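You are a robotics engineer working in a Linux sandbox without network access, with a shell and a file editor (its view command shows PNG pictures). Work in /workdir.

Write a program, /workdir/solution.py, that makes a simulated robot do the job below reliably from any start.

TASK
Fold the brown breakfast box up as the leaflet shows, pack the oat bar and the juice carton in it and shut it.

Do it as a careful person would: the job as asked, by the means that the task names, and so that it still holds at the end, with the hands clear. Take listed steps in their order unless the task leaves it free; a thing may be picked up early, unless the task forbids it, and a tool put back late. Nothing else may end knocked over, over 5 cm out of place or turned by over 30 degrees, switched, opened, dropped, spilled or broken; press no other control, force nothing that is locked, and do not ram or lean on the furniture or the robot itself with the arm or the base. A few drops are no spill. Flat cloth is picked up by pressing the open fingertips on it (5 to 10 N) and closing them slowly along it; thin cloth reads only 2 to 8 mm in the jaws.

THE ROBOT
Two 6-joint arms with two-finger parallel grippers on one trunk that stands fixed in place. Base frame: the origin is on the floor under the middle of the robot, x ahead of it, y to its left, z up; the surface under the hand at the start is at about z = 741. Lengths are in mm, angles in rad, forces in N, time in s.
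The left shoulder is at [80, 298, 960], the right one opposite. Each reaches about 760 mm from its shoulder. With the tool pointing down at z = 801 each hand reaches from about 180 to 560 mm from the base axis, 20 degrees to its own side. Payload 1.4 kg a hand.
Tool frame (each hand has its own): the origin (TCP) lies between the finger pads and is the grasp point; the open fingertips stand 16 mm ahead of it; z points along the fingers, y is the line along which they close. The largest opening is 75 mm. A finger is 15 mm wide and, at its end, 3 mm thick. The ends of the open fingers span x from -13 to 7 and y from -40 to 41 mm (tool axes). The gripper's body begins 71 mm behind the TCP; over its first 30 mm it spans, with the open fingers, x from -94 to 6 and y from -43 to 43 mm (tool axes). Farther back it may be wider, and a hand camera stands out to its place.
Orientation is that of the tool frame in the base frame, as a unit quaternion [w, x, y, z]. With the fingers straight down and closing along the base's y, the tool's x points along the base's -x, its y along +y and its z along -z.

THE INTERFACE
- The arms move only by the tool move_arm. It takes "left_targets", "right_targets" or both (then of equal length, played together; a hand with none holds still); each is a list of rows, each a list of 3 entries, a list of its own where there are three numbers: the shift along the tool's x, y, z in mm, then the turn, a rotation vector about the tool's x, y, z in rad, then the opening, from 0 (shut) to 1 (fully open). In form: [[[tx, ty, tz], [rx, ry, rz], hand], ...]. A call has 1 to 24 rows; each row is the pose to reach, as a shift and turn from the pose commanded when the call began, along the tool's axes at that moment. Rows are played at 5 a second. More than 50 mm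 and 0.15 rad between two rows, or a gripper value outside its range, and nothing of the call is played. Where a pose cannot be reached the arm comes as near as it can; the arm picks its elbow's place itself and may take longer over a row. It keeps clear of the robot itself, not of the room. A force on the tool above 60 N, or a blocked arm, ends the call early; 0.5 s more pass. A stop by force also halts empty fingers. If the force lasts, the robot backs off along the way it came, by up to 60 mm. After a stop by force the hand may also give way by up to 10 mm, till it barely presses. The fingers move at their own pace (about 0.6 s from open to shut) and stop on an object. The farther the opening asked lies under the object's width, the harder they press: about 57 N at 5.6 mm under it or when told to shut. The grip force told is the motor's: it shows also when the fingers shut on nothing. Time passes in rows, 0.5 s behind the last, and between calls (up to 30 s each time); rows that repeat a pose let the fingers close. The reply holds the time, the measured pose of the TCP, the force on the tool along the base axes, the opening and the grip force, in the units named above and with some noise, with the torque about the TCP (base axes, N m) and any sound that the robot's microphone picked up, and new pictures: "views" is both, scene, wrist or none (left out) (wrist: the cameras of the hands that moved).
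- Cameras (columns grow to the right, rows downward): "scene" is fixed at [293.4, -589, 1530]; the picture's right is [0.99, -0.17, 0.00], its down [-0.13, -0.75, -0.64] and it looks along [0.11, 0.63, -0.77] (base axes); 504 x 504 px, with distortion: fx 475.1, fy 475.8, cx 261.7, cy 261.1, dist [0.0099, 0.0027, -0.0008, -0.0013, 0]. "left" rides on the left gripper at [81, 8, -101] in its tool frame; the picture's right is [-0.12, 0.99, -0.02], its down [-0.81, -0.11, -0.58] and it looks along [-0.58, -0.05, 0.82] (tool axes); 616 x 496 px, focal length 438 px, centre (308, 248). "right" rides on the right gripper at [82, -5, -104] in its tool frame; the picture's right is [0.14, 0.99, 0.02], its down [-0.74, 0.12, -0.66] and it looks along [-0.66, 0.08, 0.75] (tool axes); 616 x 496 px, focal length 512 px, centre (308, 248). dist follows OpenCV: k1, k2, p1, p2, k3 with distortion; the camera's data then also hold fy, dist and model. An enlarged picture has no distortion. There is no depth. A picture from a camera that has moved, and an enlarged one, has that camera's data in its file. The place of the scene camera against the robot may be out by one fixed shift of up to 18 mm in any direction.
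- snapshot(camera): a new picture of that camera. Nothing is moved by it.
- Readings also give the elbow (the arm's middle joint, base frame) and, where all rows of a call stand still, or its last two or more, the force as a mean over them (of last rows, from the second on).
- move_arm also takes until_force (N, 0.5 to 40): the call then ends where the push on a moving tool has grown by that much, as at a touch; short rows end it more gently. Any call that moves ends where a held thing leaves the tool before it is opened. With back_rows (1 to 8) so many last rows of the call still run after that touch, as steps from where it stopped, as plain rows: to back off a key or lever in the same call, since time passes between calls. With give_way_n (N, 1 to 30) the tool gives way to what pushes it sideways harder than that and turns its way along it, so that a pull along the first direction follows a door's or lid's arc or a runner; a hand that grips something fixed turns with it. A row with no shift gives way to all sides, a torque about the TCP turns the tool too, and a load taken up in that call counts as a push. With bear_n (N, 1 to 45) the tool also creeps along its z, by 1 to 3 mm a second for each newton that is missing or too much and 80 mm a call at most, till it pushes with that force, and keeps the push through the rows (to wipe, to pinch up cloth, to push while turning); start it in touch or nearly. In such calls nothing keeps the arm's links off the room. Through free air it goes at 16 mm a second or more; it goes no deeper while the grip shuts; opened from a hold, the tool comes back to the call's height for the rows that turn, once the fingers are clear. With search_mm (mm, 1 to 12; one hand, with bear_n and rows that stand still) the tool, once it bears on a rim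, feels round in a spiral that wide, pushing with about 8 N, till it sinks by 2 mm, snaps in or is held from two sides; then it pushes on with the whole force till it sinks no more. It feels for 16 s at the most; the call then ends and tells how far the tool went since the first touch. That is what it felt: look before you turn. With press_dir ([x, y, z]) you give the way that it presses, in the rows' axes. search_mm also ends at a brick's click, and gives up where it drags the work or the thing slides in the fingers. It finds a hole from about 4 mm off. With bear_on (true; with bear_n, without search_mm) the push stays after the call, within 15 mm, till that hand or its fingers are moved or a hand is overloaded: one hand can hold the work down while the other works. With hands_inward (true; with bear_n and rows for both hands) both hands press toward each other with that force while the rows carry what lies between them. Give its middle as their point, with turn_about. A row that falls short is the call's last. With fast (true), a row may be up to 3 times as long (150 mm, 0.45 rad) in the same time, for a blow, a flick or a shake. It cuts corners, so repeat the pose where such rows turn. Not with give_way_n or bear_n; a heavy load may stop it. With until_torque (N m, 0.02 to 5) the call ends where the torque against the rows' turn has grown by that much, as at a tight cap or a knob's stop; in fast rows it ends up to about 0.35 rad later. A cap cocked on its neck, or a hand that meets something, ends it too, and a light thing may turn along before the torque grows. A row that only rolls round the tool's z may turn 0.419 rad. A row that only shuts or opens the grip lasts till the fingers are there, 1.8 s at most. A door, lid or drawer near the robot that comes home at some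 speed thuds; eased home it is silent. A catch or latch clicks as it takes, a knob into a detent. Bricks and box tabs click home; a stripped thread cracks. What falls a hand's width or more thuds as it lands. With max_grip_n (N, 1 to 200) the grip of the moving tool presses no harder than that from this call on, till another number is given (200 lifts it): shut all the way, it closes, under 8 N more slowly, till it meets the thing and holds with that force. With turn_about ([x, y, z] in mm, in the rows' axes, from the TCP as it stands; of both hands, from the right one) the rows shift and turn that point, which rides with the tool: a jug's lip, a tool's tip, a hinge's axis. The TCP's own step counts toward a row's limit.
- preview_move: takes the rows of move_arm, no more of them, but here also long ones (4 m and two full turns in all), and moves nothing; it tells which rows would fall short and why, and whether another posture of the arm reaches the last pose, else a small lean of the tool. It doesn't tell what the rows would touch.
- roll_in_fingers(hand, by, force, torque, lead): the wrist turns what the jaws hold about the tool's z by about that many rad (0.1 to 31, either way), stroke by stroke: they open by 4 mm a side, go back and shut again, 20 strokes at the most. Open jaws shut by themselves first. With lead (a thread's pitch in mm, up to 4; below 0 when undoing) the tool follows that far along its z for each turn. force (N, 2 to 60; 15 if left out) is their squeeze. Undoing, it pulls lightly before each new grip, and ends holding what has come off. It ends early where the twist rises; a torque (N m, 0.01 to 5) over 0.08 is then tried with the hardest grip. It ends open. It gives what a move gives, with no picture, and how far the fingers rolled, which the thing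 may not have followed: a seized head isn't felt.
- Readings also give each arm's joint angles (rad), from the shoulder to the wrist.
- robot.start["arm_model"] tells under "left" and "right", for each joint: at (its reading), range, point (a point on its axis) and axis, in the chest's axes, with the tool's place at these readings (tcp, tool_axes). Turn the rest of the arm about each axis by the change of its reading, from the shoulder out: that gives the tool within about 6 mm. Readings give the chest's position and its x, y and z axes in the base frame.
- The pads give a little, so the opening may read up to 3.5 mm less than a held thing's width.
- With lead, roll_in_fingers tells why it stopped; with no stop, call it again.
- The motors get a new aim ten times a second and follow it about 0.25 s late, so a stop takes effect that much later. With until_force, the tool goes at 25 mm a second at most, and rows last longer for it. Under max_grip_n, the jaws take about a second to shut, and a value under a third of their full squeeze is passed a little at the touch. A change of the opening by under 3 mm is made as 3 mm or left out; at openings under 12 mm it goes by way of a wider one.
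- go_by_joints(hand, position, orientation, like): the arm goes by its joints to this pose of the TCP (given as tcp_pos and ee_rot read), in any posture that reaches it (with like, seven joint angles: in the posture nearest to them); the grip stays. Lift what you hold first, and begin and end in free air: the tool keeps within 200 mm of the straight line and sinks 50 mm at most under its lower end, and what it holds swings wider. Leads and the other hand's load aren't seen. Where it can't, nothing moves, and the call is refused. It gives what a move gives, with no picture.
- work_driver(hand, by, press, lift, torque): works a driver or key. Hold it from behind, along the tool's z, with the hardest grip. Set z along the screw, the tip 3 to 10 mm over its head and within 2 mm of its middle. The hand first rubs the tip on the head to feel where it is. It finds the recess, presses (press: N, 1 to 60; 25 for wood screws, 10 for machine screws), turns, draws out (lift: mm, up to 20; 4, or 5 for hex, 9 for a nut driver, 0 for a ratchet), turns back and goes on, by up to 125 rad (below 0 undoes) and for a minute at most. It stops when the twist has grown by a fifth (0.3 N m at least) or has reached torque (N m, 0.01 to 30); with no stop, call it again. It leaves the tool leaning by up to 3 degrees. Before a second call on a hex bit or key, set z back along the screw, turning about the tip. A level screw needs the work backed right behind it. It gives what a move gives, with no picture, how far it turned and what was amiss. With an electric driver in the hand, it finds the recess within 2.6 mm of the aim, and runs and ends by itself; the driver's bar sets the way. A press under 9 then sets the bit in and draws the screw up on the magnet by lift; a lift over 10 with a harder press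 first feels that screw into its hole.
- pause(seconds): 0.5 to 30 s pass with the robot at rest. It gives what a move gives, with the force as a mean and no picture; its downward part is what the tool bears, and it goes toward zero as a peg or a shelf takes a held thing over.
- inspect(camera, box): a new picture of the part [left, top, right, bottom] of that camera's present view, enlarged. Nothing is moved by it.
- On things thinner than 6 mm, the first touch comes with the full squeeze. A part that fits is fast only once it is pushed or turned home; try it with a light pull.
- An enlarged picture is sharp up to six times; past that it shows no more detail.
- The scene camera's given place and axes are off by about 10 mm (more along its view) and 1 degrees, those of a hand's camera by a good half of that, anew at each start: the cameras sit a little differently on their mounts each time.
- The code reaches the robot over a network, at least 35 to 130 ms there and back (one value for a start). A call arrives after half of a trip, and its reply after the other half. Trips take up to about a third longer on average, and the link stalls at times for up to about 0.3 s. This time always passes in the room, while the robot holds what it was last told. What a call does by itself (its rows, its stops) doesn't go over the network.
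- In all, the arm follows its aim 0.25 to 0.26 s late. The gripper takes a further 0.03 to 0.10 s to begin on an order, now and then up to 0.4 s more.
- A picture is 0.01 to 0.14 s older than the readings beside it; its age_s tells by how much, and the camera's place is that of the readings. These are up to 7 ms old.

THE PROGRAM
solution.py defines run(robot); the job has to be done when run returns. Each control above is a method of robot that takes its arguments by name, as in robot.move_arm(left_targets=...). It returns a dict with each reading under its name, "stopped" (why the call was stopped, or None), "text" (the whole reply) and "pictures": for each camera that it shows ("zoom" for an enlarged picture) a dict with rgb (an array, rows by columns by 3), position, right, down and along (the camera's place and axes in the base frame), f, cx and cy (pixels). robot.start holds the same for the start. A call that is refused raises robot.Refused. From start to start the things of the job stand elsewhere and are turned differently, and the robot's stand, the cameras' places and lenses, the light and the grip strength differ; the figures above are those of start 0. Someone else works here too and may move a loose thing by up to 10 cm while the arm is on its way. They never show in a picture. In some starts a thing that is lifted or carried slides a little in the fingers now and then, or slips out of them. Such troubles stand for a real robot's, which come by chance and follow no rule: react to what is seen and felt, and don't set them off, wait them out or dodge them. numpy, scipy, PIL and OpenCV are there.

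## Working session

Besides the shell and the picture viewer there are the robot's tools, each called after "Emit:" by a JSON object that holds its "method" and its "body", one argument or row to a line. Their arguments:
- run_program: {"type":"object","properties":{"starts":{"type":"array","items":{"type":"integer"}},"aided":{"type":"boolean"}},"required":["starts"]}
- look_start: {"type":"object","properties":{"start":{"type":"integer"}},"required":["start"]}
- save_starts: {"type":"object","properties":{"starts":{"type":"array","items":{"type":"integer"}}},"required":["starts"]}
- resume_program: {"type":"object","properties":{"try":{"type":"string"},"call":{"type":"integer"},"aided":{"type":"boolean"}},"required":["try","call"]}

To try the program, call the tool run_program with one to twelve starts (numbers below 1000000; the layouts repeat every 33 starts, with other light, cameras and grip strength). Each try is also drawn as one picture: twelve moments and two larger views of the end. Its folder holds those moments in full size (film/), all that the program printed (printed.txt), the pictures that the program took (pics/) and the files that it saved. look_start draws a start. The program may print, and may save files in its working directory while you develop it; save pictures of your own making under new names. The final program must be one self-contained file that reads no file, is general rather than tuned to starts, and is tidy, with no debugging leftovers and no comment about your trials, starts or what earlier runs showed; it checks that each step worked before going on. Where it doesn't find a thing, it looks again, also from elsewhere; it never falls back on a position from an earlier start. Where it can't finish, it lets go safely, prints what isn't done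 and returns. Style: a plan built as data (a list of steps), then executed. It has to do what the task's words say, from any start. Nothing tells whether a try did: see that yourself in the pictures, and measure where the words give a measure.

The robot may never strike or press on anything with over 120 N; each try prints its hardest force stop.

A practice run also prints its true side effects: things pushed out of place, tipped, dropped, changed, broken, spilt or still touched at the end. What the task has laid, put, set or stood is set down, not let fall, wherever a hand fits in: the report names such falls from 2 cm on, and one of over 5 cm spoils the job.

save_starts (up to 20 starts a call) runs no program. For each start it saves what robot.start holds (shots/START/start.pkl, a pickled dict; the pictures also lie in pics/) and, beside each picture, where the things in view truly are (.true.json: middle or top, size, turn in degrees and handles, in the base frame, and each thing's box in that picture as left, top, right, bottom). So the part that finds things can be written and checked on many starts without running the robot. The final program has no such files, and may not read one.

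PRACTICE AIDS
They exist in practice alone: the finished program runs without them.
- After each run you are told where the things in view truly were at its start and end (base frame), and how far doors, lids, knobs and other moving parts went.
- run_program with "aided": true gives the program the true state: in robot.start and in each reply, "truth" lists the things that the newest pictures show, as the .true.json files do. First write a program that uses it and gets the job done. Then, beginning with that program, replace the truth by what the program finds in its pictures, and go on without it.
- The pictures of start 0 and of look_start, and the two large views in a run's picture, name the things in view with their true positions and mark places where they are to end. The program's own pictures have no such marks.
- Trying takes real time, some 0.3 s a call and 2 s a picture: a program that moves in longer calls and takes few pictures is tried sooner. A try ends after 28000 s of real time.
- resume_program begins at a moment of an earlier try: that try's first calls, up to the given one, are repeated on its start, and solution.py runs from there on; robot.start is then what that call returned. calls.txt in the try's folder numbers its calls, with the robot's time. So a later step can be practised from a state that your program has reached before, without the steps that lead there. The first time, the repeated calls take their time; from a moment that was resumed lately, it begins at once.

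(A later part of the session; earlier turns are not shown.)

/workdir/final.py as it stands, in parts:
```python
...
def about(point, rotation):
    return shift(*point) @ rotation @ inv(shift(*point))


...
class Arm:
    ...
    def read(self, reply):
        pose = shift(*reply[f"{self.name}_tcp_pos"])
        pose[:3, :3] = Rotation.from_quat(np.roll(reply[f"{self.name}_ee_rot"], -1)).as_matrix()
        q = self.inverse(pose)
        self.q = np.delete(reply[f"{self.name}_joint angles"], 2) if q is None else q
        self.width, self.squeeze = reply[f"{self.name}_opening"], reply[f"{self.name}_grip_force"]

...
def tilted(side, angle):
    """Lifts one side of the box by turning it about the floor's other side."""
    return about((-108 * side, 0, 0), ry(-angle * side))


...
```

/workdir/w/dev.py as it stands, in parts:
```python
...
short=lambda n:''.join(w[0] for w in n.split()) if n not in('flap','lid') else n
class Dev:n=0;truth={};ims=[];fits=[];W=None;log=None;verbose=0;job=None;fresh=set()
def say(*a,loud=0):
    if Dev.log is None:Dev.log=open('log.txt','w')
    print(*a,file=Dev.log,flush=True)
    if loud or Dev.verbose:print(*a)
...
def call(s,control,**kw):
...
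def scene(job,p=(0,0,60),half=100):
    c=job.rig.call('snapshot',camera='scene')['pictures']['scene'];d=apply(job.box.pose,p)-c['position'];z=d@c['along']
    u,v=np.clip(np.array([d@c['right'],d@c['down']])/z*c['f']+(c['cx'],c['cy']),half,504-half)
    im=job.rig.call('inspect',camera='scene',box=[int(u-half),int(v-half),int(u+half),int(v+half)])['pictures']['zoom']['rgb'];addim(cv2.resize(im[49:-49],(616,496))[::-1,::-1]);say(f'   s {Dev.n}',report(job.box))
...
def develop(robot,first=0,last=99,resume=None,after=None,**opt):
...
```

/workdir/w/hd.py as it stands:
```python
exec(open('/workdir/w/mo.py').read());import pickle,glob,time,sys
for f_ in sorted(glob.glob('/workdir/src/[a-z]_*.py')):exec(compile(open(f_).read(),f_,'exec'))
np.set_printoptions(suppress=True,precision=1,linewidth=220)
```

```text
truly, at the start (base frame, mm): brown breakfast box middle [437.0, 48.0, 746.0], turned -135.0 degrees; oat bar middle [627.0, 366.0, 754.0], turned 53.0 degrees; brown breakfast box inside top [440.0, 45.0, 747.0], turned -135.0 degrees; juice carton middle [343.0, -207.0, 761.0], turned 122.0 degrees; brown breakfast box right wall top middle [308.0, -79.0, 746.0], turned to 0.0 degrees (shut 90.0, open 0.0); brown breakfast box right outer wall middle [335.0, -53.0, 746.0], turned to 0.0 degrees (shut 90.0, open 0.0); brown breakfast box right inner wall middle [282.0, -105.0, 746.0], turned to 0.0 degrees (shut 90.0, open 0.0); brown breakfast box right back ear middle [411.0, -118.0, 746.0], turned to 0.0 degrees (shut 90.0, open 0.0); brown breakfast box right front ear middle [271.0, 24.0, 746.0], turned to -0.0 degrees (shut 90.0, open 0.0); brown breakfast box right lid wing middle [491.0, -182.0, 746.0], turned to 0.0 degrees (shut 90.0, open 0.0); brown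 breakfast box back wall middle [508.0, -25.0, 746.0], turned to -0.0 degrees (shut 90.0, open 0.0); brown breakfast box front wall middle [367.0, 119.0, 746.0], turned to 0.0 degrees (shut 90.0, open 0.0); brown breakfast box lid middle [578.0, -95.0, 746.0], turned to 0.0 degrees (shut 90.0, open 0.0); brown breakfast box left outer wall middle [539.0, 148.0, 746.0], turned to 0.0 degrees (shut 90.0, open 0.0); brown breakfast box left back ear middle [603.0, 71.0, 746.0], turned to 0.0 degrees (shut 90.0, open 0.0); brown breakfast box tuck flap middle [645.0, -164.0, 746.0], turned to -0.0 degrees (shut 90.0, open 0.0)
truly, at the end (base frame, mm): brown breakfast box middle [490.0, 0.0, 753.0], turned -85.0 degrees; oat bar middle [583.0, 348.0, 754.0], turned 5.0 degrees; brown breakfast box inside top [494.0, 0.0, 755.0], turned -85.0 degrees; juice carton middle [587.0, -326.0, 761.0], turned 87.0 degrees; brown breakfast box right front ear middle [403.0, -143.0, 749.0], turned to 0.2 degrees (shut 90.0, open 0.0); brown breakfast box left back ear middle [541.0, 139.0, 791.0], turned to -0.1 degrees (shut 90.0, open 0.0); brown breakfast box left lid wing middle [529.0, 122.0, 892.0], turned to 0.0 degrees (shut 90.0, open 0.0); brown breakfast box left outer wall middle [477.0, 142.0, 759.0], turned to 0.6 degrees (shut 90.0, open 0.0); brown breakfast box back wall middle [552.0, 4.0, 788.0], turned to 96.7 degrees (shut 90.0, open 0.0); brown breakfast box left wall top middle [474.0, 180.0, 761.0], turned to 0.5 degrees (shut 90.0, open 0.0); brown breakfast box right outer wall middle [503.0, -143.0, 748.0], turned to -0.6 degrees (shut 90.0, open 0.0); brown breakfast box lid middle [540.0, -1.0, 886.0], turned to 1.3 degrees (shut 90.0, open 0.0);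 brown breakfast box front wall middle [390.0, -9.0, 754.0], turned to 1.2 degrees (shut 90.0, open 0.0); brown breakfast box right wall top middle [506.0, -180.0, 746.0], turned to 2.3 degrees (shut 90.0, open 0.0); brown breakfast box left inner wall middle [471.0, 217.0, 763.0], turned to 0.5 degrees (shut 90.0, open 0.0); brown breakfast box right inner wall middle [510.0, -217.0, 746.0], turned to 0.7 degrees (shut 90.0, open 0.0)
truly, parts that move: brown breakfast box right wall top turns from 90 (shut) to 0 (open) degrees: 0 at the start, -0.2 to 2.3 on the way, 2.3 at the end; brown breakfast box right outer wall turns from 90 (shut) to 0 (open) degrees: 0 at the start, -0.6 to 0.7 on the way, -0.6 at the end; brown breakfast box right inner wall turns from 90 (shut) to 0 (open) degrees: 0 at the start, 0 to 0.7 on the way, 0.7 at the end; brown breakfast box right back ear turns from 90 (shut) to 0 (open) degrees: 0 at the start, 0 to 45.3 on the way, 21.2 at the end; brown breakfast box right front ear turns from 90 (shut) to 0 (open) degrees: -0 at the start, -1.6 to 1.7 on the way, 0.2 at the end; brown breakfast box right lid wing turns from 90 (shut) to 0 (open) degrees: 0 at the start, 0 to 0 on the way, 0 at the end; brown breakfast box back wall turns from 90 (shut) to 0 (open) degrees: -0 at the start, -0.1 to 96.7 on the way, 96.7 at the end; brown breakfast box front wall turns from 90 (shut) to 0 (open) degrees: 0 at the start, -0.1 to 1.4 on the way, 1.2 at the end
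Could not square the blank (attempt 1): the blank does not slide into place.
Could not raise the front wall (attempt 1): the right hand does not hold the card.
Could not raise the front wall (attempt 2): the right hand does not hold the card.
Could not raise the front wall (attempt 3): the right hand does not hold the card.
TROUBLE 357 could not raise the front wall ['carry_out:45']

start 50: the program ran to its end; ended at 1241 s after 530 calls; force stops 0; side effects: none; picture: runs/134_start50/film.png
truly, at the start (base frame, mm): brown breakfast box middle [303.0, -57.0, 742.0], turned -92.0 degrees; oat bar middle [318.0, 307.0, 750.0], turned 170.0 degrees; brown breakfast box inside top [307.0, -57.0, 744.0], turned -92.0 degrees; juice carton middle [439.0, -327.0, 757.0], turned 2.0 degrees; brown breakfast box left outer wall middle [309.0, 86.0, 742.0], turned to 0.0 degrees (shut 90.0, open 0.0); brown breakfast box left wall top middle [310.0, 124.0, 742.0], turned to 0.0 degrees (shut 90.0, open 0.0); brown breakfast box right back ear middle [398.0, -195.0, 742.0], turned to 0.0 degrees (shut 90.0, open 0.0); brown breakfast box right outer wall middle [298.0, -199.0, 742.0], turned to 0.0 degrees (shut 90.0, open 0.0); brown breakfast box left inner wall middle [311.0, 161.0, 742.0], turned to 0.0 degrees (shut 90.0, open 0.0); brown breakfast box left back ear middle [408.0, 75.0, 742.0], turned to 0.0 degrees (shut 90.0, open 0.0); brown breakfast box right wall top middle [297.0, -237.0, 742.0], turned to 0.0 degrees (shut 90.0, open 0.0); brown breakfast box back wall middle [405.0, -60.0, 742.0], turned to -0.0 degrees (shut 90.0, open 0.0); brown breakfast box left front ear middle [209.0, 82.0, 742.0], turned to -0.0 degrees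 (shut 90.0, open 0.0); brown breakfast box right inner wall middle [296.0, -275.0, 742.0], turned to 0.0 degrees (shut 90.0, open 0.0); brown breakfast box right lid wing middle [500.0, -187.0, 742.0], turned to 0.0 degrees (shut 90.0, open 0.0); brown breakfast box right front ear middle [199.0, -188.0, 742.0], turned to -0.0 degrees (shut 90.0, open 0.0)
truly, at the end (base frame, mm): brown breakfast box middle [443.0, 9.0, 742.0], turned -90.0 degrees; brown breakfast box right wall top middle [443.0, -96.0, 811.0], turned to 87.7 degrees (shut 90.0, open 0.0); brown breakfast box left wall top middle [442.0, 114.0, 812.0], turned to 85.2 degrees (shut 90.0, open 0.0); brown breakfast box right lid wing middle [442.0, -88.0, 787.0], turned to 89.1 degrees (shut 90.0, open 0.0); brown breakfast box left lid wing middle [440.0, 106.0, 787.0], turned to 89.1 degrees (shut 90.0, open 0.0); brown breakfast box right inner wall middle [443.0, -92.0, 777.0], turned to 91.7 degrees (shut 90.0, open 0.0); brown breakfast box lid middle [443.0, 9.0, 813.0], turned to 87.7 degrees (shut 90.0, open 0.0); brown breakfast box right outer wall middle [443.0, -100.0, 777.0], turned to 89.6 degrees (shut 90.0, open 0.0); brown breakfast box left front ear middle [405.0, 114.0, 776.0], turned to 89.6 degrees (shut 90.0, open 0.0); brown breakfast box left inner wall middle [442.0, 110.0, 778.0], turned to 94.2 degrees (shut 90.0, open 0.0); brown breakfast box left outer wall middle [442.0, 118.0, 777.0], turned to 89.6 degrees (shut 90.0, open 0.0); brown breakfast box tuck flap middle [379.0, 9.0, 783.0], turned to 91.9 degrees (shut 90.0, open 0.0); brown breakfast box front wall middle [376.0, 8.0, 776.0], turned to 89.2 degrees (shut 90.0, open 0.0); brown breakfast box back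 wall middle [508.0, 9.0, 777.0], turned to 91.1 degrees (shut 90.0, open 0.0); leaflet middle [758.0, -65.0, 873.0], turned -93.0 degrees
truly, parts that move: brown breakfast box left outer wall turns from 90 (shut) to 0 (open) degrees: 0 at the start, -1.1 to 90.3 on the way, 89.6 at the end; brown breakfast box left wall top turns from 90 (shut) to 0 (open) degrees: 0 at the start, 0 to 99.6 on the way, 85.2 at the end; brown breakfast box right back ear turns from 90 (shut) to 0 (open) degrees: 0 at the start, 0 to 143.5 on the way, 89.6 at the end; brown breakfast box right outer wall turns from 90 (shut) to 0 (open) degrees: 0 at the start, -2.2 to 90.4 on the way, 89.6 at the end; brown breakfast box left inner wall turns from 90 (shut) to 0 (open) degrees: 0 at the start, 0 to 108.9 on the way, 94.2 at the end; brown breakfast box left back ear turns from 90 (shut) to 0 (open) degrees: 0 at the start, -2.7 to 146.4 on the way, 89.6 at the end; brown breakfast box right wall top turns from 90 (shut) to 0 (open) degrees: 0 at the start, 0 to 93 on the way, 87.7 at the end; brown breakfast box back wall turns from 90 (shut) to 0 (open) degrees: -0 at the start, -0 to 95.4 on the way, 91.1 at the end
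done 2148s

start 52: the program ran to its end; ended at 1299 s after 570 calls; force stops 0; side effects: none; picture: runs/134_start52/film.png
truly, at the start (base frame, mm): brown breakfast box middle [339.0, 2.0, 742.0], turned -72.0 degrees; oat bar middle [406.0, 315.0, 751.0], turned -179.0 degrees; brown breakfast box inside top [343.0, 3.0, 744.0], turned -72.0 degrees; juice carton middle [358.0, -423.0, 757.0], turned -161.0 degrees; brown breakfast box left outer wall middle [295.0, 138.0, 742.0], turned to 0.0 degrees (shut 90.0, open 0.0); brown breakfast box left wall top middle [283.0, 174.0, 742.0], turned to 0.0 degrees (shut 90.0, open 0.0); brown breakfast box left inner wall middle [272.0, 209.0, 742.0], turned to 0.0 degrees (shut 90.0, open 0.0); brown breakfast box left back ear middle [392.0, 161.0, 742.0], turned to 0.0 degrees (shut 90.0, open 0.0); brown breakfast box left front ear middle [203.0, 100.0, 742.0], turned to -0.0 degrees (shut 90.0, open 0.0); brown breakfast box back wall middle [435.0, 33.0, 742.0], turned to -0.0 degrees (shut 90.0, open 0.0); brown breakfast box front wall middle [243.0, -29.0, 742.0], turned to 0.0 degrees (shut 90.0, open 0.0); brown breakfast box left lid wing middle [493.0, 181.0, 742.0], turned to 0.0 degrees (shut 90.0, open 0.0); brown breakfast box lid middle [530.0, 63.0, 742.0], turned to -0.0 degrees (shut 90.0, open 0.0); brown breakfast box right outer wall middle [383.0, -134.0, 742.0], turned to 0.0 degrees (shut 90.0, open 0.0); brown breakfast box right back ear middle [475.0, -96.0, 742.0], turned to 0.0 degrees (shut 90.0, open 0.0); brown breakfast box right front ear middle [285.0, -157.0, 742.0], turned to -0.0 degrees (shut 90.0, open 0.0)
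truly, at the end (base frame, mm): brown breakfast box left wall top middle [437.0, 116.0, 812.0], turned to 85.6 degrees (shut 90.0, open 0.0); brown breakfast box right wall top middle [454.0, -94.0, 812.0], turned to 85.8 degrees (shut 90.0, open 0.0); brown breakfast box left lid wing middle [438.0, 108.0, 783.0], turned to 89.1 degrees (shut 90.0, open 0.0); brown breakfast box left inner wall middle [438.0, 112.0, 778.0], turned to 93.8 degrees (shut 90.0, open 0.0); brown breakfast box left outer wall middle [437.0, 119.0, 777.0], turned to 89.6 degrees (shut 90.0, open 0.0); brown breakfast box lid middle [446.0, 11.0, 809.0], turned to 91.0 degrees (shut 90.0, open 0.0); brown breakfast box right lid wing middle [453.0, -86.0, 783.0], turned to 89.1 degrees (shut 90.0, open 0.0); brown breakfast box right inner wall middle [453.0, -90.0, 778.0], turned to 93.6 degrees (shut 90.0, open 0.0); brown breakfast box right front ear middle [417.0, -97.0, 776.0], turned to 89.6 degrees (shut 90.0, open 0.0); brown breakfast box right outer wall middle [454.0, -97.0, 777.0], turned to 89.6 degrees (shut 90.0, open 0.0); brown breakfast box front wall middle [379.0, 6.0, 777.0], turned to 89.3 degrees (shut 90.0, open 0.0); brown breakfast box tuck flap middle [382.0, 6.0, 776.0], turned to 88.6 degrees (shut 90.0, open 0.0); brown breakfast box back wall middle [511.0, 16.0, 777.0], turned to 91.0 degrees (shut 90.0, open 0.0); leaflet middle [801.0, -61.0, 874.0], turned -90.0 degrees
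truly, parts that move: brown breakfast box left outer wall turns from 90 (shut) to 0 (open) degrees: 0 at the start, -0.3 to 90.4 on the way, 89.6 at the end; brown breakfast box left wall top turns from 90 (shut) to 0 (open) degrees: 0 at the start, 0 to 99.3 on the way, 85.6 at the end; brown breakfast box left inner wall turns from 90 (shut) to 0 (open) degrees: 0 at the start, 0 to 106.5 on the way, 93.8 at the end; brown breakfast box left back ear turns from 90 (shut) to 0 (open) degrees: 0 at the start, -2.2 to 147.3 on the way, 89.6 at the end; brown breakfast box left front ear turns from 90 (shut) to 0 (open) degrees: -0 at the start, -55.7 to 147 on the way, 89.6 at the end; brown breakfast box back wall turns from 90 (shut) to 0 (open) degrees: -0 at the start, -0 to 97 on the way, 91 at the end; brown breakfast box front wall turns from 90 (shut) to 0 (open) degrees: 0 at the start, -1.4 to 156.5 on the way, 89.3 at the end; brown breakfast box left lid wing turns from 90 (shut) to 0 (open) degrees: 0 at the start, -0.5 to 91.6 on the way, 89.1 at the end
Could not put the oat bar aside (attempt 1): stopped in row 6 (left hand): the held thing left the tool; the commanded pose is now the measured one.
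Could not pack the juice carton (attempt 1): the juice carton was not taken.
done 2251s

start 66: the program ran to its end; ended at 1394 s after 565 calls; force stops 0; side effects: none; picture: runs/134_start66/film.png
truly, at the start (base frame, mm): brown breakfast box middle [417.0, 68.0, 742.0], turned -146.0 degrees; oat bar middle [366.0, -306.0, 750.0], turned 132.0 degrees; brown breakfast box inside top [420.0, 65.0, 744.0], turned -146.0 degrees; juice carton middle [366.0, 344.0, 756.0], turned 84.0 degrees; brown breakfast box front wall middle [361.0, 152.0, 742.0], turned to 0.0 degrees (shut 90.0, open 0.0); brown breakfast box right front ear middle [250.0, 76.0, 742.0], turned to -0.0 degrees (shut 90.0, open 0.0); brown breakfast box right wall top middle [267.0, -32.0, 742.0], turned to 0.0 degrees (shut 90.0, open 0.0); brown breakfast box right inner wall middle [236.0, -53.0, 742.0], turned to 0.0 degrees (shut 90.0, open 0.0); brown breakfast box right outer wall middle [299.0, -11.0, 742.0], turned to 0.0 degrees (shut 90.0, open 0.0); brown breakfast box right back ear middle [361.0, -90.0, 742.0], turned to 0.0 degrees (shut 90.0, open 0.0); brown breakfast box left front ear middle [474.0, 226.0, 742.0], turned to -0.0 degrees (shut 90.0, open 0.0); brown breakfast box left outer wall middle [536.0, 148.0, 742.0], turned to 0.0 degrees (shut 90.0, open 0.0); brown breakfast box right lid wing middle [427.0, -168.0, 742.0], turned to 0.0 degrees (shut 90.0, open 0.0); brown breakfast box back wall middle [474.0, -16.0, 742.0], turned to -0.0 degrees (shut 90.0, open 0.0); brown breakfast box left wall top middle [568.0, 169.0, 742.0], turned to 0.0 degrees (shut 90.0, open 0.0); brown breakfast box left inner wall middle [599.0,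 189.0, 742.0], turned to 0.0 degrees (shut 90.0, open 0.0)
truly, at the end (base frame, mm): brown breakfast box left wall top middle [437.0, 110.0, 812.0], turned to 83.9 degrees (shut 90.0, open 0.0); brown breakfast box right wall top middle [437.0, -100.0, 811.0], turned to 87.1 degrees (shut 90.0, open 0.0); brown breakfast box left front ear middle [400.0, 110.0, 776.0], turned to 89.6 degrees (shut 90.0, open 0.0); brown breakfast box left lid wing middle [437.0, 102.0, 783.0], turned to 89.1 degrees (shut 90.0, open 0.0); brown breakfast box left inner wall middle [437.0, 106.0, 778.0], turned to 95.5 degrees (shut 90.0, open 0.0); brown breakfast box left outer wall middle [437.0, 114.0, 777.0], turned to 89.6 degrees (shut 90.0, open 0.0); brown breakfast box right lid wing middle [437.0, -92.0, 783.0], turned to 89.1 degrees (shut 90.0, open 0.0); brown breakfast box right front ear middle [400.0, -100.0, 776.0], turned to 89.6 degrees (shut 90.0, open 0.0); brown breakfast box lid middle [437.0, 5.0, 809.0], turned to 90.9 degrees (shut 90.0, open 0.0); brown breakfast box right inner wall middle [437.0, -96.0, 778.0], turned to 92.3 degrees (shut 90.0, open 0.0); brown breakfast box right outer wall middle [437.0, -104.0, 777.0], turned to 89.6 degrees (shut 90.0, open 0.0); brown breakfast box front wall middle [370.0, 5.0, 776.0], turned to 89.3 degrees (shut 90.0, open 0.0); brown breakfast box tuck flap middle [373.0, 5.0, 775.0], turned to 88.7 degrees (shut 90.0, open 0.0); brown breakfast box back wall middle [503.0, 5.0, 777.0], turned to 91.1 degrees (shut 90.0, open 0.0); leaflet middle [801.0, 103.0, 873.0], turned -86.0 degrees
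truly, parts that move: brown breakfast box front wall turns from 90 (shut) to 0 (open) degrees: 0 at the start, -1.6 to 161.9 on the way, 89.3 at the end; brown breakfast box right front ear turns from 90 (shut) to 0 (open) degrees: -0 at the start, -76.4 to 141.4 on the way, 89.6 at the end; brown breakfast box right wall top turns from 90 (shut) to 0 (open) degrees: 0 at the start, 0 to 93.1 on the way, 87.1 at the end; brown breakfast box right inner wall turns from 90 (shut) to 0 (open) degrees: 0 at the start, 0 to 109.2 on the way, 92.3 at the end; brown breakfast box right outer wall turns from 90 (shut) to 0 (open) degrees: 0 at the start, -0.2 to 90.4 on the way, 89.6 at the end; brown breakfast box right back ear turns from 90 (shut) to 0 (open) degrees: 0 at the start, 0 to 143.2 on the way, 89.6 at the end; brown breakfast box left front ear turns from 90 (shut) to 0 (open) degrees: -0 at the start, -76.4 to 144.6 on the way, 89.6 at the end; brown breakfast box left outer wall turns from 90 (shut) to 0 (open) degrees: 0 at the start, -1 to 90.3 on the way, 89.6 at the end
Could not raise the back wall (attempt 1): the left arm cannot reach [421.  88. 798.].
done 2276s

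start 67: the program ran to its end; ended at 1292 s after 544 calls; force stops 0; side effects: none; picture: runs/134_start67/film.png
truly, at the start (base frame, mm): brown breakfast box middle [406.0, 180.0, 744.0], turned -158.0 degrees; oat bar middle [510.0, 419.0, 751.0], turned -18.0 degrees; brown breakfast box inside top [408.0, 176.0, 746.0], turned -158.0 degrees; juice carton middle [273.0, -47.0, 758.0], turned -89.0 degrees; brown breakfast box front wall middle [369.0, 273.0, 744.0], turned to 0.0 degrees (shut 90.0, open 0.0); brown breakfast box right front ear middle [244.0, 222.0, 744.0], turned to -0.0 degrees (shut 90.0, open 0.0); brown breakfast box right outer wall middle [274.0, 127.0, 744.0], turned to -0.0 degrees (shut 90.0, open 0.0); brown breakfast box left front ear middle [494.0, 323.0, 744.0], turned to -0.0 degrees (shut 90.0, open 0.0); brown breakfast box right wall top middle [239.0, 112.0, 744.0], turned to -0.0 degrees (shut 90.0, open 0.0); brown breakfast box right inner wall middle [204.0, 99.0, 744.0], turned to -0.0 degrees (shut 90.0, open 0.0); brown breakfast box left outer wall middle [539.0, 233.0, 744.0], turned to 0.0 degrees (shut 90.0, open 0.0); brown breakfast box back wall middle [444.0, 86.0, 744.0], turned to -0.0 degrees (shut 90.0, open 0.0); brown breakfast box right back ear middle [318.0, 37.0, 744.0], turned to 0.0 degrees (shut 90.0, open 0.0); brown breakfast box right lid wing middle [367.0, -53.0, 744.0], turned to 0.0 degrees (shut 90.0, open 0.0); brown breakfast box left wall top middle [574.0, 247.0, 744.0], turned to 0.0 degrees (shut 90.0, open 0.0); brown breakfast box tuck flap middle [517.0, -95.0, 744.0], turned to -0.0 degrees (shut 90.0, open 0.0)
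truly, at the end (base frame, mm): brown breakfast box left wall top middle [429.0, 115.0, 813.0], turned to 88.5 degrees (shut 90.0, open 0.0); brown breakfast box right wall top middle [442.0, -95.0, 813.0], turned to 87.8 degrees (shut 90.0, open 0.0); brown breakfast box left lid wing middle [429.0, 107.0, 785.0], turned to 89.1 degrees (shut 90.0, open 0.0); brown breakfast box left front ear middle [392.0, 112.0, 778.0], turned to 89.6 degrees (shut 90.0, open 0.0); brown breakfast box left inner wall middle [429.0, 111.0, 779.0], turned to 91.0 degrees (shut 90.0, open 0.0); brown breakfast box left outer wall middle [428.0, 118.0, 779.0], turned to 89.6 degrees (shut 90.0, open 0.0); brown breakfast box lid middle [436.0, 10.0, 811.0], turned to 91.0 degrees (shut 90.0, open 0.0); brown breakfast box right lid wing middle [442.0, -87.0, 785.0], turned to 89.1 degrees (shut 90.0, open 0.0); brown breakfast box right inner wall middle [442.0, -91.0, 780.0], turned to 91.6 degrees (shut 90.0, open 0.0); brown breakfast box right outer wall middle [442.0, -99.0, 779.0], turned to 89.6 degrees (shut 90.0, open 0.0); brown breakfast box right front ear middle [405.0, -97.0, 778.0], turned to 89.6 degrees (shut 90.0, open 0.0); brown breakfast box front wall middle [369.0, 5.0, 779.0], turned to 89.3 degrees (shut 90.0, open 0.0); brown breakfast box tuck flap middle [372.0, 6.0, 778.0], turned to 88.7 degrees (shut 90.0, open 0.0); brown breakfast box back wall middle [501.0, 14.0, 779.0], turned to 91.0 degrees (shut 90.0, open 0.0); leaflet middle [787.0, 312.0, 875.0], turned -80.0 degrees
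truly, parts that move: brown breakfast box front wall turns from 90 (shut) to 0 (open) degrees: 0 at the start, -1.1 to 161.3 on the way, 89.3 at the end; brown breakfast box right front ear turns from 90 (shut) to 0 (open) degrees: -0 at the start, -74.3 to 142 on the way, 89.6 at the end; brown breakfast box right outer wall turns from 90 (shut) to 0 (open) degrees: -0 at the start, -2.3 to 90.4 on the way, 89.6 at the end; brown breakfast box left front ear turns from 90 (shut) to 0 (open) degrees: -0 at the start, -74.3 to 144.9 on the way, 89.6 at the end; brown breakfast box right wall top turns from 90 (shut) to 0 (open) degrees: -0 at the start, -0 to 92.6 on the way, 87.8 at the end; brown breakfast box right inner wall turns from 90 (shut) to 0 (open) degrees: -0 at the start, -0 to 110.7 on the way, 91.6 at the end; brown breakfast box left outer wall turns from 90 (shut) to 0 (open) degrees: 0 at the start, -1 to 90.4 on the way, 89.6 at the end; brown breakfast box back wall turns from 90 (shut) to 0 (open) degrees: -0 at the start, -0 to 96.5 on the way, 91 at the end
done 2158s

start 72: the program ran to its end; ended at 1292 s after 556 calls; force stops 0; side effects: none; picture: runs/134_start72/film.png
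truly, at the start (base frame, mm): brown breakfast box middle [405.0, 51.0, 734.0], turned -86.0 degrees; oat bar middle [398.0, 422.0, 742.0], turned -111.0 degrees; brown breakfast box inside top [409.0, 51.0, 735.0], turned -86.0 degrees; juice carton middle [639.0, -189.0, 748.0], turned -176.0 degrees; brown breakfast box left front ear middle [297.0, 179.0, 734.0], turned to -0.0 degrees (shut 90.0, open 0.0); brown breakfast box left outer wall middle [396.0, 194.0, 734.0], turned to 0.0 degrees (shut 90.0, open 0.0); brown breakfast box left wall top middle [393.0, 232.0, 734.0], turned to 0.0 degrees (shut 90.0, open 0.0); brown breakfast box front wall middle [304.0, 45.0, 734.0], turned to 0.0 degrees (shut 90.0, open 0.0); brown breakfast box left inner wall middle [391.0, 269.0, 734.0], turned to 0.0 degrees (shut 90.0, open 0.0); brown breakfast box left back ear middle [496.0, 192.0, 734.0], turned to 0.0 degrees (shut 90.0, open 0.0); brown breakfast box back wall middle [506.0, 57.0, 734.0], turned to -0.0 degrees (shut 90.0, open 0.0); brown breakfast box right inner wall middle [418.0, -167.0, 734.0], turned to 0.0 degrees (shut 90.0, open 0.0); brown breakfast box right front ear middle [314.0, -90.0, 734.0], turned to -0.0 degrees (shut 90.0, open 0.0); brown breakfast box right outer wall middle [414.0, -92.0, 734.0], turned to 0.0 degrees (shut 90.0, open 0.0); brown breakfast box right wall top middle [416.0, -129.0, 734.0], turned to 0.0 degrees (shut 90.0, open 0.0); brown breakfast box left lid wing middle [598.0, 186.0, 734.0], turned to 0.0 degrees (shut 90.0, open 0.0)
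truly, at the end (base frame, mm): brown breakfast box left wall top middle [448.0, 105.0, 803.0], turned to 85.7 degrees (shut 90.0, open 0.0); brown breakfast box right wall top middle [460.0, -105.0, 804.0], turned to 81.1 degrees (shut 90.0, open 0.0); brown breakfast box left lid wing middle [448.0, 97.0, 777.0], turned to 89.1 degrees (shut 90.0, open 0.0); brown breakfast box left inner wall middle [448.0, 101.0, 770.0], turned to 93.7 degrees (shut 90.0, open 0.0); brown breakfast box left outer wall middle [448.0, 108.0, 769.0], turned to 89.6 degrees (shut 90.0, open 0.0); brown breakfast box left front ear middle [411.0, 103.0, 768.0], turned to 89.6 degrees (shut 90.0, open 0.0); brown breakfast box lid middle [454.0, 0.0, 803.0], turned to 89.1 degrees (shut 90.0, open 0.0); brown breakfast box right lid wing middle [458.0, -98.0, 777.0], turned to 89.1 degrees (shut 90.0, open 0.0); brown breakfast box right front ear middle [423.0, -107.0, 768.0], turned to 89.6 degrees (shut 90.0, open 0.0); brown breakfast box right inner wall middle [459.0, -102.0, 770.0], turned to 98.2 degrees (shut 90.0, open 0.0); brown breakfast box right outer wall middle [460.0, -109.0, 769.0], turned to 89.7 degrees (shut 90.0, open 0.0); brown breakfast box tuck flap middle [390.0, -4.0, 771.0], turned to 90.6 degrees (shut 90.0, open 0.0); brown breakfast box front wall middle [387.0, -4.0, 768.0], turned to 89.2 degrees (shut 90.0, open 0.0); brown breakfast box back wall middle [520.0, 3.0, 769.0], turned to 91.1 degrees (shut 90.0, open 0.0); leaflet middle [849.0, 74.0, 865.0], turned -87.0 degrees
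truly, parts that move: brown breakfast box left front ear turns from 90 (shut) to 0 (open) degrees: -0 at the start, -75.4 to 144.5 on the way, 89.6 at the end; brown breakfast box left outer wall turns from 90 (shut) to 0 (open) degrees: 0 at the start, -0.8 to 90.4 on the way, 89.6 at the end; brown breakfast box left wall top turns from 90 (shut) to 0 (open) degrees: 0 at the start, 0 to 99 on the way, 85.7 at the end; brown breakfast box front wall turns from 90 (shut) to 0 (open) degrees: 0 at the start, -0.3 to 161.7 on the way, 89.2 at the end; brown breakfast box left inner wall turns from 90 (shut) to 0 (open) degrees: 0 at the start, 0 to 100.4 on the way, 93.7 at the end; brown breakfast box left back ear turns from 90 (shut) to 0 (open) degrees: 0 at the start, -1.3 to 149 on the way, 89.6 at the end; brown breakfast box back wall turns from 90 (shut) to 0 (open) degrees: -0 at the start, -0 to 95.3 on the way, 91.1 at the end; brown breakfast box right inner wall turns from 90 (shut) to 0 (open) degrees: 0 at the start, 0 to 109.3 on the way, 98.2 at the end
Could not pack the oat bar (attempt 1): stopped in row 8 (left hand): the held thing left the tool; the commanded pose is now the measured one.
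done 2156s

start 73: the program ran to its end; ended at 1312 s after 566 calls; force stops 0; side effects: none; picture: runs/134_start73/film.png
truly, at the start (base frame, mm): brown breakfast box middle [358.0, 55.0, 732.0], turned -47.0 degrees; oat bar middle [328.0, 465.0, 740.0], turned 43.0 degrees; brown breakfast box inside top [361.0, 58.0, 734.0], turned -47.0 degrees; juice carton middle [452.0, -329.0, 746.0], turned 37.0 degrees; brown breakfast box left back ear middle [340.0, 222.0, 732.0], turned to 0.0 degrees (shut 90.0, open 0.0); brown breakfast box left outer wall middle [261.0, 160.0, 732.0], turned to 0.0 degrees (shut 90.0, open 0.0); brown breakfast box left wall top middle [236.0, 188.0, 732.0], turned to 0.0 degrees (shut 90.0, open 0.0); brown breakfast box left lid wing middle [423.0, 282.0, 732.0], turned to 0.0 degrees (shut 90.0, open 0.0); brown breakfast box left inner wall middle [211.0, 215.0, 732.0], turned to 0.0 degrees (shut 90.0, open 0.0); brown breakfast box back wall middle [433.0, 123.0, 732.0], turned to -0.0 degrees (shut 90.0, open 0.0); brown breakfast box lid middle [506.0, 191.0, 732.0], turned to -0.0 degrees (shut 90.0, open 0.0); brown breakfast box left front ear middle [194.0, 87.0, 732.0], turned to -0.0 degrees (shut 90.0, open 0.0); brown breakfast box front wall middle [284.0, -13.0, 732.0], turned to 0.0 degrees (shut 90.0, open 0.0); brown breakfast box tuck flap middle [576.0, 256.0, 732.0], turned to -0.0 degrees (shut 90.0, open 0.0); brown breakfast box right back ear middle [523.0, 23.0, 732.0], turned to 0.0 degrees (shut 90.0, open 0.0); brown breakfast box right lid wing middle [590.0, 101.0, 732.0], turned to 0.0 degrees (shut 90.0, open 0.0)
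truly, at the end (base frame, mm): brown breakfast box right wall top middle [448.0, -100.0, 802.0], turned to 83.8 degrees (shut 90.0, open 0.0); brown breakfast box left wall top middle [438.0, 110.0, 802.0], turned to 86.7 degrees (shut 90.0, open 0.0); brown breakfast box right front ear middle [411.0, -102.0, 766.0], turned to 89.6 degrees (shut 90.0, open 0.0); brown breakfast box right lid wing middle [448.0, -92.0, 773.0], turned to 89.1 degrees (shut 90.0, open 0.0); brown breakfast box right inner wall middle [448.0, -96.0, 768.0], turned to 95.6 degrees (shut 90.0, open 0.0); brown breakfast box right outer wall middle [448.0, -103.0, 767.0], turned to 89.6 degrees (shut 90.0, open 0.0); brown breakfast box lid middle [443.0, 5.0, 799.0], turned to 90.9 degrees (shut 90.0, open 0.0); brown breakfast box left lid wing middle [438.0, 102.0, 773.0], turned to 89.1 degrees (shut 90.0, open 0.0); brown breakfast box left front ear middle [401.0, 108.0, 766.0], turned to 89.6 degrees (shut 90.0, open 0.0); brown breakfast box left inner wall middle [438.0, 106.0, 768.0], turned to 92.7 degrees (shut 90.0, open 0.0); brown breakfast box left outer wall middle [438.0, 114.0, 767.0], turned to 89.6 degrees (shut 90.0, open 0.0); brown breakfast box front wall middle [376.0, 2.0, 767.0], turned to 89.3 degrees (shut 90.0, open 0.0); brown breakfast box tuck flap middle [379.0, 2.0, 766.0], turned to 88.7 degrees (shut 90.0, open 0.0); brown breakfast box back wall middle [509.0, 8.0, 767.0], turned to 91.1 degrees (shut 90.0, open 0.0); leaflet middle [800.0, 100.0, 864.0], turned -84.0 degrees
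truly, parts that move: brown breakfast box left back ear turns from 90 (shut) to 0 (open) degrees: 0 at the start, -2.3 to 143.8 on the way, 89.6 at the end; brown breakfast box left outer wall turns from 90 (shut) to 0 (open) degrees: 0 at the start, -1.1 to 90.4 on the way, 89.6 at the end; brown breakfast box left wall top turns from 90 (shut) to 0 (open) degrees: 0 at the start, 0 to 99.5 on the way, 86.7 at the end; brown breakfast box left lid wing turns from 90 (shut) to 0 (open) degrees: 0 at the start, 0 to 93.4 on the way, 89.1 at the end; brown breakfast box left inner wall turns from 90 (shut) to 0 (open) degrees: 0 at the start, 0 to 109.6 on the way, 92.7 at the end; brown breakfast box back wall turns from 90 (shut) to 0 (open) degrees: -0 at the start, -0 to 97.1 on the way, 91.1 at the end; brown breakfast box lid turns from 90 (shut) to 0 (open) degrees: -0 at the start, -3.6 to 91 on the way, 90.9 at the end; brown breakfast box left front ear turns from 90 (shut) to 0 (open) degrees: -0 at the start, -27.4 to 145.6 on the way, 89.6 at the end
Could not put the juice carton aside (attempt 1): stopped in row 6 (right hand): the held thing left the tool; the commanded pose is now the measured one.
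done 2160s
```

```bash
cd /workdir; RUN=134_start48 w/lg 'box ' | cut -c1-150 | head -150
```

```text
134_start48
box [437.4 37.4 748.8] -137 far 729
== 84: 1 put the oat bar aside
 i 88 oat bar 0.9 [628.9 356. ] 52 [108.8 37.3 18.3] ERR [-4.5 4.2 -0.4] 0 true size [110.0, 38.0, 18.0]
91 l [0 0 9] e[-0.9 -0.1 -1.4] f[0.4 -0.1 -1. ] w61.0
94 l [-358 -99 9] e[4.2 -2.8 -0.7] f[0.1 0.1 2.1] w38.1 g5.8
95 l [-358 -99 9] e[4.2 -2.8 -0.7] f[0.1 0.1 2.1] w38.1 g5.4
96 l [585 335 776] e[-2.8 0.6 -3.2] f[0.4 -0.1 0.3] w38.1 g5.6
97 l [585 335 758] e[-3.9 -0.4 -4.3] f[0.6 0. -0.4] w38.1 g5.8
98 l [-312 -114 9] e[1. -0.4 -3.3] f[0. -0. 0.2] w75.0
99 l [561 333 802] e[1.7 -0. 1. ] f[-0.1 -0. -0.3] w75.0
 i 103 oat bar 0.5 [587.9 335.7] 3 [106.5 36.5 17.8] ERR [-1.1 1. -0.6] -1 true size [110.0, 38.0, 18.0]
== 103: 2 put the juice carton aside
 i 108 juice carton 1.1 [337.6 -215.7] 31 [79.3 46.1 31.3] ERR [-0.6 -0.1 -0.8] -0 true size [47.0, 81.0, 33.0]
111 r [-1 0 18] e[-3.3 0.7 0.2] f[0.6 -0. -0.9] w70.1
113 r [247 115 18] e[-1.6 0.4 0.3] f[0.2 0. 0. ] w46.6 g7.6
114 r [247 115 18] e[-1.6 0.4 0.3] f[0.2 0. 0. ] w46.6 g7.9
115 r [584 -335 785] e[3.2 -0.9 1.1] f[-0.9 0.1 2.2] w46.6 g7.3
116 r [584 -335 767] e[-1.8 -1.9 5.6] f[1.8 0.3 -4.7] w46.6 g7.6
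117 r [150 371 18] e[3. 0.2 -2.8] f[0.1 -0.5 1.6] w74.6
118 r [572 -334 815] e[1.3 -3.2 1.7] f[0. 0.5 -0.7] w74.6
 i 122 juice carton 1.3 [581.1 -337.3] -2 [80.7 47. 31.6] ERR [1.2 2. -0.7] 2 true size [47.0, 81.0, 33.0]
== 122: 3 square the blank
 # 126 0.93/566 moved [0.6 -0.6 0. ] 0.0 ERR [0.6 -0.6 0. ] 0.0
131 r [323 -126 782] e[-1. 4. 0.1] f[0. -0.9 1.2] w0.0 | l [354 152 782] e[3.2 0.3 1.3] f[-0.2 -0.2 -1. ] w0.0
 # 135 0.87/673 moved [-36.6 63.2 -0. ] -29.5 ERR [0.9 -0.1 -0. ] 0.0
140 r [404 -177 779] e[0.6 -1.2 0.5] f[0. 0.2 -0.3] w0.0 | l [352 283 779] e[0.9 0.7 0.6] f[-0.2 -0.2 0.4] w0.0
 # 144 0.92/556 moved [-9.4 21.4 0. ] -9.2 ERR [0.2 -0.6 0. ] -0.1
149 r [415 -154 779] e[1.6 -1.8 1.1] f[-0.4 0.3 0.5] w0.0 | l [319 200 779] e[-0.2 -7.2 0.8] f[0.3 1.6 0.2] w0.0
 # 153 0.94/461 moved [4.7 -20.6 0. ] 3.8 ERR [0.1 -0.1 0. ] -0.0
158 r [319 -261 779] e[2.4 -4.5 0.4] f[-0.5 1. 0.6] w0.0 | l [418 192 779] e[3.6 -0.1 2.8] f[-0.3 -0.1 -0.2] w0.0
 # 162 0.93/444 moved [4.8 -37. 0. ] 9.3 ERR [-0.2 -0. 0. ] -0.0
166 r [321 -204 782] e[0.5 1.8 1.8] f[0.2 -0.4 -1.7] w0.0 | l [432 77 782] e[-6.2 -3.4 -1.2] f[1. 0.8 2. ] w0.0
 # 170 0.94/426 moved [5.8 -37.3 0. ] 9.8 ERR [-0.5 0.5 0. ] -0.1
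174 r [319 -261 779] e[1.1 -3.5 0.3] f[-0.4 0.8 1.9] w0.0 | l [421 191 779] e[2.9 -1.4 1.1] f[-0.2 0.2 -0.6] w0.0
 # 178 0.96/431 moved [6. -23.8 0. ] 5.7 ERR [0. 0.4 0. ] 0.0
182 r [321 -204 782] e[1. 0.2 -0.6] f[-0.4 -0.1 1.3] w0.0 | l [430 78 782] e[-2.5 -3.7 -0.9] f[0.3 0.8 2.8] w0.0
 # 186 0.97/420 moved [6.2 -25.7 0. ] 6.2 ERR [0. 0.1 0. ] 0.0
190 r [320 -261 779] e[0.2 -2.5 0.1] f[-0.4 0.5 2.5] w0.0 | l [418 192 779] e[3.2 -0.3 0.4] f[-0.4 -0.1 1.2] w0.0
 # 194 0.97/429 moved [2.5 -25.1 0. ] 5.5 ERR [-0. -0.2 0. ] 0.1
198 r [322 -205 782] e[1.1 -0.1 0.6] f[-0.3 0. 0.5] w0.0 | l [430 77 782] e[-5.6 -4.6 -0. ] f[1.2 0.8 0.2] w0.0
 # 202 0.97/411 moved [2.7 -24.8 0. ] 5.5 ERR [-0.3 0.3 0. ] -0.0
206 r [407 -176 779] e[1.4 -0.1 1.9] f[-0.1 0.1 -0.5] w0.0 | l [418 192 779] e[3.4 -0.3 0.5] f[-0.4 -0.1 0.1] w0.0
 # 210 0.97/418 moved [5.6 -24.7 0. ] 5.3 ERR [0.1 0.1 0. ] 0.1
214 r [322 -204 782] e[1.1 1.6 -0.7] f[-0.3 -0.3 0.9] w0.0 | l [430 78 782] e[-3.8 -3. 0.2] f[0.4 0.7 2.8] w0.0
 # 218 0.97/409 moved [5. -24.1 0. ] 5.3 ERR [-0.1 0.8 0. ] 0.1
222 r [407 -175 779] e[0.2 -1.2 0.9] f[-0.4 0.1 1.5] w0.0 | l [418 192 779] e[3.4 -0.8 1.8] f[-0.4 0. 0.1] w0.0
 # 226 0.95/413 moved [7.3 -24.8 0. ] 5.2 ERR [0.1 -0.3 0. ] 0.0
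RETRY 226 the blank does not slide into place ['square_blank:228']
227 r [141 13 168] e[0.2 0.1 0.5] f[-0. -0.1 -0.3] w74.9
228 r [322 -137 977] e[2.3 1.8 -0.6] f[-0.4 -0.3 0.3] w74.9
229 l [-157 19 157] e[0.6 0.3 -0.1] f[-0.1 0. 0.1] w75.0
230 l [302 160 966] e[2.8 -0.8 0.7] f[-0.5 0.1 0.1] w75.0
 # 240 0.80/974 moved [0.4 0. 0.3] 0.0 ERR [0.6 -0.2 0.3] 0.0
 # 244 0.88/422 moved [0. -0.2 -0.3] -0.0 ERR [0.6 -0.4 -0. ] -0.0
248 r [322 -204 782] e[2. -1. -0.8] f[-0.5 0.2 0.4] w0.0 | l [430 78 782] e[0.4 -7.3 1.5] f[0.2 1.1 1.3] w0.0
 # 252 0.96/401 moved [6.7 -24. 0. ] 5.2 ERR [-0.1 0.3 0. ] -0.0
256 r [320 -261 779] e[0.1 -0.9 1.2] f[0. 0.2 -1.6] w0.0 | l [418 192 779] e[2.7 0.9 1.1] f[-0.3 -0.2 0.4] w0.0
 # 260 0.92/388 moved [-2. -10.1 0. ] 1.2 ERR [-0.1 0.1 0. ] 0.1
264 r [413 -179 779] e[2. -0.1 1.6] f[-0.1 0.1 -1.1] w0.0 | l [431 188 779] e[4.4 0.2 1.2] f[-0.5 -0.1 0.6] w0.0
 # 268 0.93/391 moved [2. -21.7 0. ] 3.2 ERR [-0.1 -0.1 0. ] 0.0
272 r [322 -205 782] e[1.7 0.6 0.1] f[-0.3 0. 0.5] w0.0 | l [331 225 782] e[-0.3 -6.4 -1.4] f[0.4 1.3 1.2] w0.0
 # 276 0.92/393 moved [1.6 -11.9 0. ] 1.9 ERR [-0.2 0.7 0. ] 0.0
== 276: 4 lay the oat bar ready
 i 280 oat bar 0.5 [588. 336.] 3 [107. 36.6 17.6] ERR [-1. 1.3 -0.7] -1 true size [110.0, 38.0, 18.0]
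== 280: 5 lay the juice carton ready
 i 284 juice carton 1.5 [579. -337.6] -2 [78.7 45.8 31.3] ERR [-0.9 1.7 -0.8] 2 true size [47.0, 81.0, 33.0]
== 284: 6 raise the back wall
 # 288 0.93/505 moved [0.7 -1.1 -0.1] -0.1 ERR [0.6 -0.3 -0.1] -0.1
291 l [-40 15 3] e[-2.5 -2.3 3.2] f[0.9 0.7 -6.5] w74.2
292 l [-40 15 3] e[-2.6 -1.6 4.1] f[0.2 0. -21.2] w74.2
295 r [142 96 4] e[-1.5 -3.8 2.2] f[-5.4 0.5 0.9] w50.4 g3.1
296 r [152 96 74] e[0.7 -0.1 0.9] f[0.2 -0. 1. ] w49.8
 # 298 0.93/224 moved [0.1 -0.7 -0.1] 0.2 ERR [0.6 -1.1 -0.2] 0.1 rbe=17(17)
301 r [116 103 13] e[3.7 -5.2 3.9] f[-1.4 1.1 -0.4] w2.1
302 l [-40 15 43] e[4.8 6.3 7. ] f[-0.2 -0.6 -1.3] w74.2
304 r [116 66 40] e[1.8 -12.7 -7.5] f[-3.1 3.8 -1.9] w2.1
305 r [116 66 40] e[-4. -7.3 0.7] f[-0.5 2.5 -1.4] w2.1
 # 309 0.87/326 moved [-17.3 11.6 3.3] -6.6 ERR [0. -0.5 -0.7] 0.3 t2 bw=69(69) rbe=45(38)
312 l [-93 86 54] e[0.4 -7.1 -0.4] f[1. 2.7 -1.1] w40.3
313 l [-93 86 54] e[1.3 -2.9 -1.3] f[-0.7 0.3 0.2] w2.6
314 r [127 71 34] e[-2.2 -7.4 -0.2] f[-0.7 1.8 -0.9] w25.1
315 r [412 -183 821] e[1.1 -1.4 0.4] f[0.2 0.7 -0.5] w25.1
316 l [-93 63 58] e[0.2 -7. -0.9] f[1. 2.2 -0.1] w2.4 | r [260 0 120] e[1. 1.1 2.2] f[-0.4 0.2 -0.6] w25.1
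317 l [-93 63 58] e[2.1 -5. -1. ] f[-0.4 1.1 0.4] w2.4
318 l [-93 63 58] e[1.1 -4. -2.5] f[-0.4 1.9 -0.3] w2.4
 # 322 0.91/335 moved [1.2 -8.8 0.6] 0.1 ERR [0.7 -1.3 0.6] 0.1 bw=91(90) rbe=22(22)
== 322: 7 raise the front wall
324 l [-102 71 59] e[-2.2 2. 2.2] f[0.1 0.3 0.2] w2.6 | r [169 -102 41] e[-1.8 -7.7 -5.3] f[1.4 -0.2 2.5] w49.9
325 r [117 -102 48] e[0.3 -1.8 -0.2] f[0.3 -0.1 0.8] w0.0
326 l [-94 71 57] e[-5.5 5.9 9.9] f[1.7 -0.7 -4.8] w2.6 | r [119 -102 19] e[-0.9 -4.1 -0. ] f[-0.3 1. -0.5] w0.0
RETRY 326 the right hand does not hold the card ['raise_front_wall:108', 'check_pinch:66']
327 r [118 -106 19] e[0.8 1.3 0.4] f[-0.5 0.1 -0.4] w14.1
 !! 328 ["right hand out of reach, approached as far as the arm can: row 4 (row 4: the arm would meet the robot's body; short by 10.0 mm and 0.0 rad)"
 !! 329 ["right hand out of reach, approached as far as the arm can: row 1 (row 1: the arm would meet the robot's body; short by 9.0 mm and 0.035 rad)
 !! 330 ["right hand out of reach, approached as far as the arm can: row 1 (row 1: the arm would meet the robot's body; short by 6.0 mm and 0.017 rad)
331 l [-100 78 62] e[4.5 1. 8. ] f[-1.7 0.3 0.9] w2.6
 # 338 0.86/467 moved [-4.3 17.4 1.4] 1.1 ERR [0.4 -1.8 -6. ] -0.0 t3
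341 l [-105 62 59] e[2.9 0.4 -2.3] f[-0.1 3.6 4.6] w2.6 | r [169 -102 42] e[-0.3 -8.4 -4.3] f[-0.7 1.6 0.5] w49.9
342 r [117 -102 49] e[2.1 -3. -3.2] f[0.2 -0.4 1.3] w0.0
343 l [-96 62 58] e[3.6 2.3 5.1] f[-1.2 0.9 0.3] w2.6 | r [119 -102 20] e[-0.2 -2.3 -1.1] f[-0.7 1.1 -1. ] w0.0
RETRY 343 the right hand does not hold the card ['raise_front_wall:108', 'check_pinch:66']
344 r [118 -104 19] e[0.7 2.3 0.9] f[-0.2 -0.3 -0.2] w14.1
345 r [355 -171 803] e[3.2 0.1 0.2] f[-1.6 -1.6 1.4] w14.1
346 l [-94 64 60] e[5.5 2.5 6.8] f[-2. -0. 0.2] w2.6
 # 352 0.94/443 moved [1.9 2.5 2.3] -1.9 ERR [0.4 -1.8 -3.8] -0.0 t3 rfe=8(2)
355 l [-106 60 57] e[3. 2.5 -3.6] f[-1. 2.4 4.7] w2.4 | r [169 -102 42] e[0.3 -7.2 -4.2] f[-1.4 2.1 -0.3] w49.9
356 r [117 -102 48] e[0.9 -1.5 -0.4] f[-1.4 1.3 -1. ] w0.0
357 l [-98 60 56] e[2.4 4.1 3.9] f[-1.6 0.2 1.1] w2.6 | r [119 -102 20] e[1.7 -0.6 -0.9] f[-2.3 1.9 -2.3] w0.0
RETRY 357 the right hand does not hold the card ['raise_front_wall:108', 'check_pinch:66']
TROUBLE 357 could not raise the front wall ['carry_out:45']
```

```bash
cd /workdir && w/ov 134_48:162,170,178,186,322,338,352
```

```text
(no output)
```

View /workdir/w/m.png

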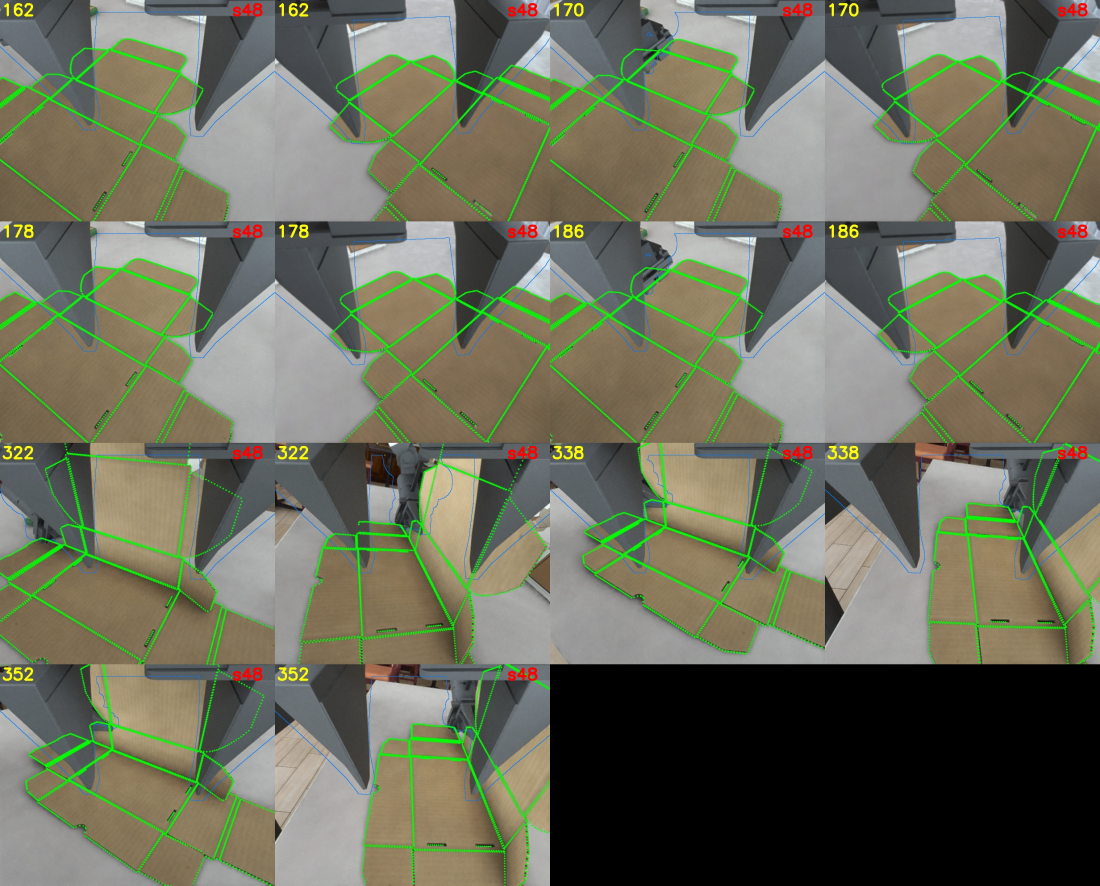

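```bash
cd /workdir && cat > solution.py <<'E'
exec(open('/workdir/w/dev.py').read())
TRIES=1
def show(job,tag):
    for s in NAMES:job.rig.call('snapshot',camera=NAMES[s])
    job.rig.call('snapshot',camera='scene')
    T=Dev.truth
    say(tag,'tilt',T.get('',{}).get('tilt'),*[f"{short(k)}={t.get('now')}/z{t['centre'][2]-job.level+Dev.W[2,3]:.0f}" for k,t in sorted(T.items()) if short(k) in('bw','fw','low','liw','row','riw','rfe')])
def test(job):
    held=inv(job.box.pose)@job.arms[-1].goal
    show(job,'start')
    for name,T in(('far',about((-253,0,0),ry(-5.5))),('near',tilted(1,8))):
        job.go(-1,T@held,dwell=10);show(job,name);scene(job,(0,0,30),110)
        job.go(-1,At(held,force=-2*Z),dwell=3,speed=60);show(job,'back')
def run(robot):develop(robot,first=7,last=7,resume=('134_start48',322),after=test)
E
```

```text
(no output)
```

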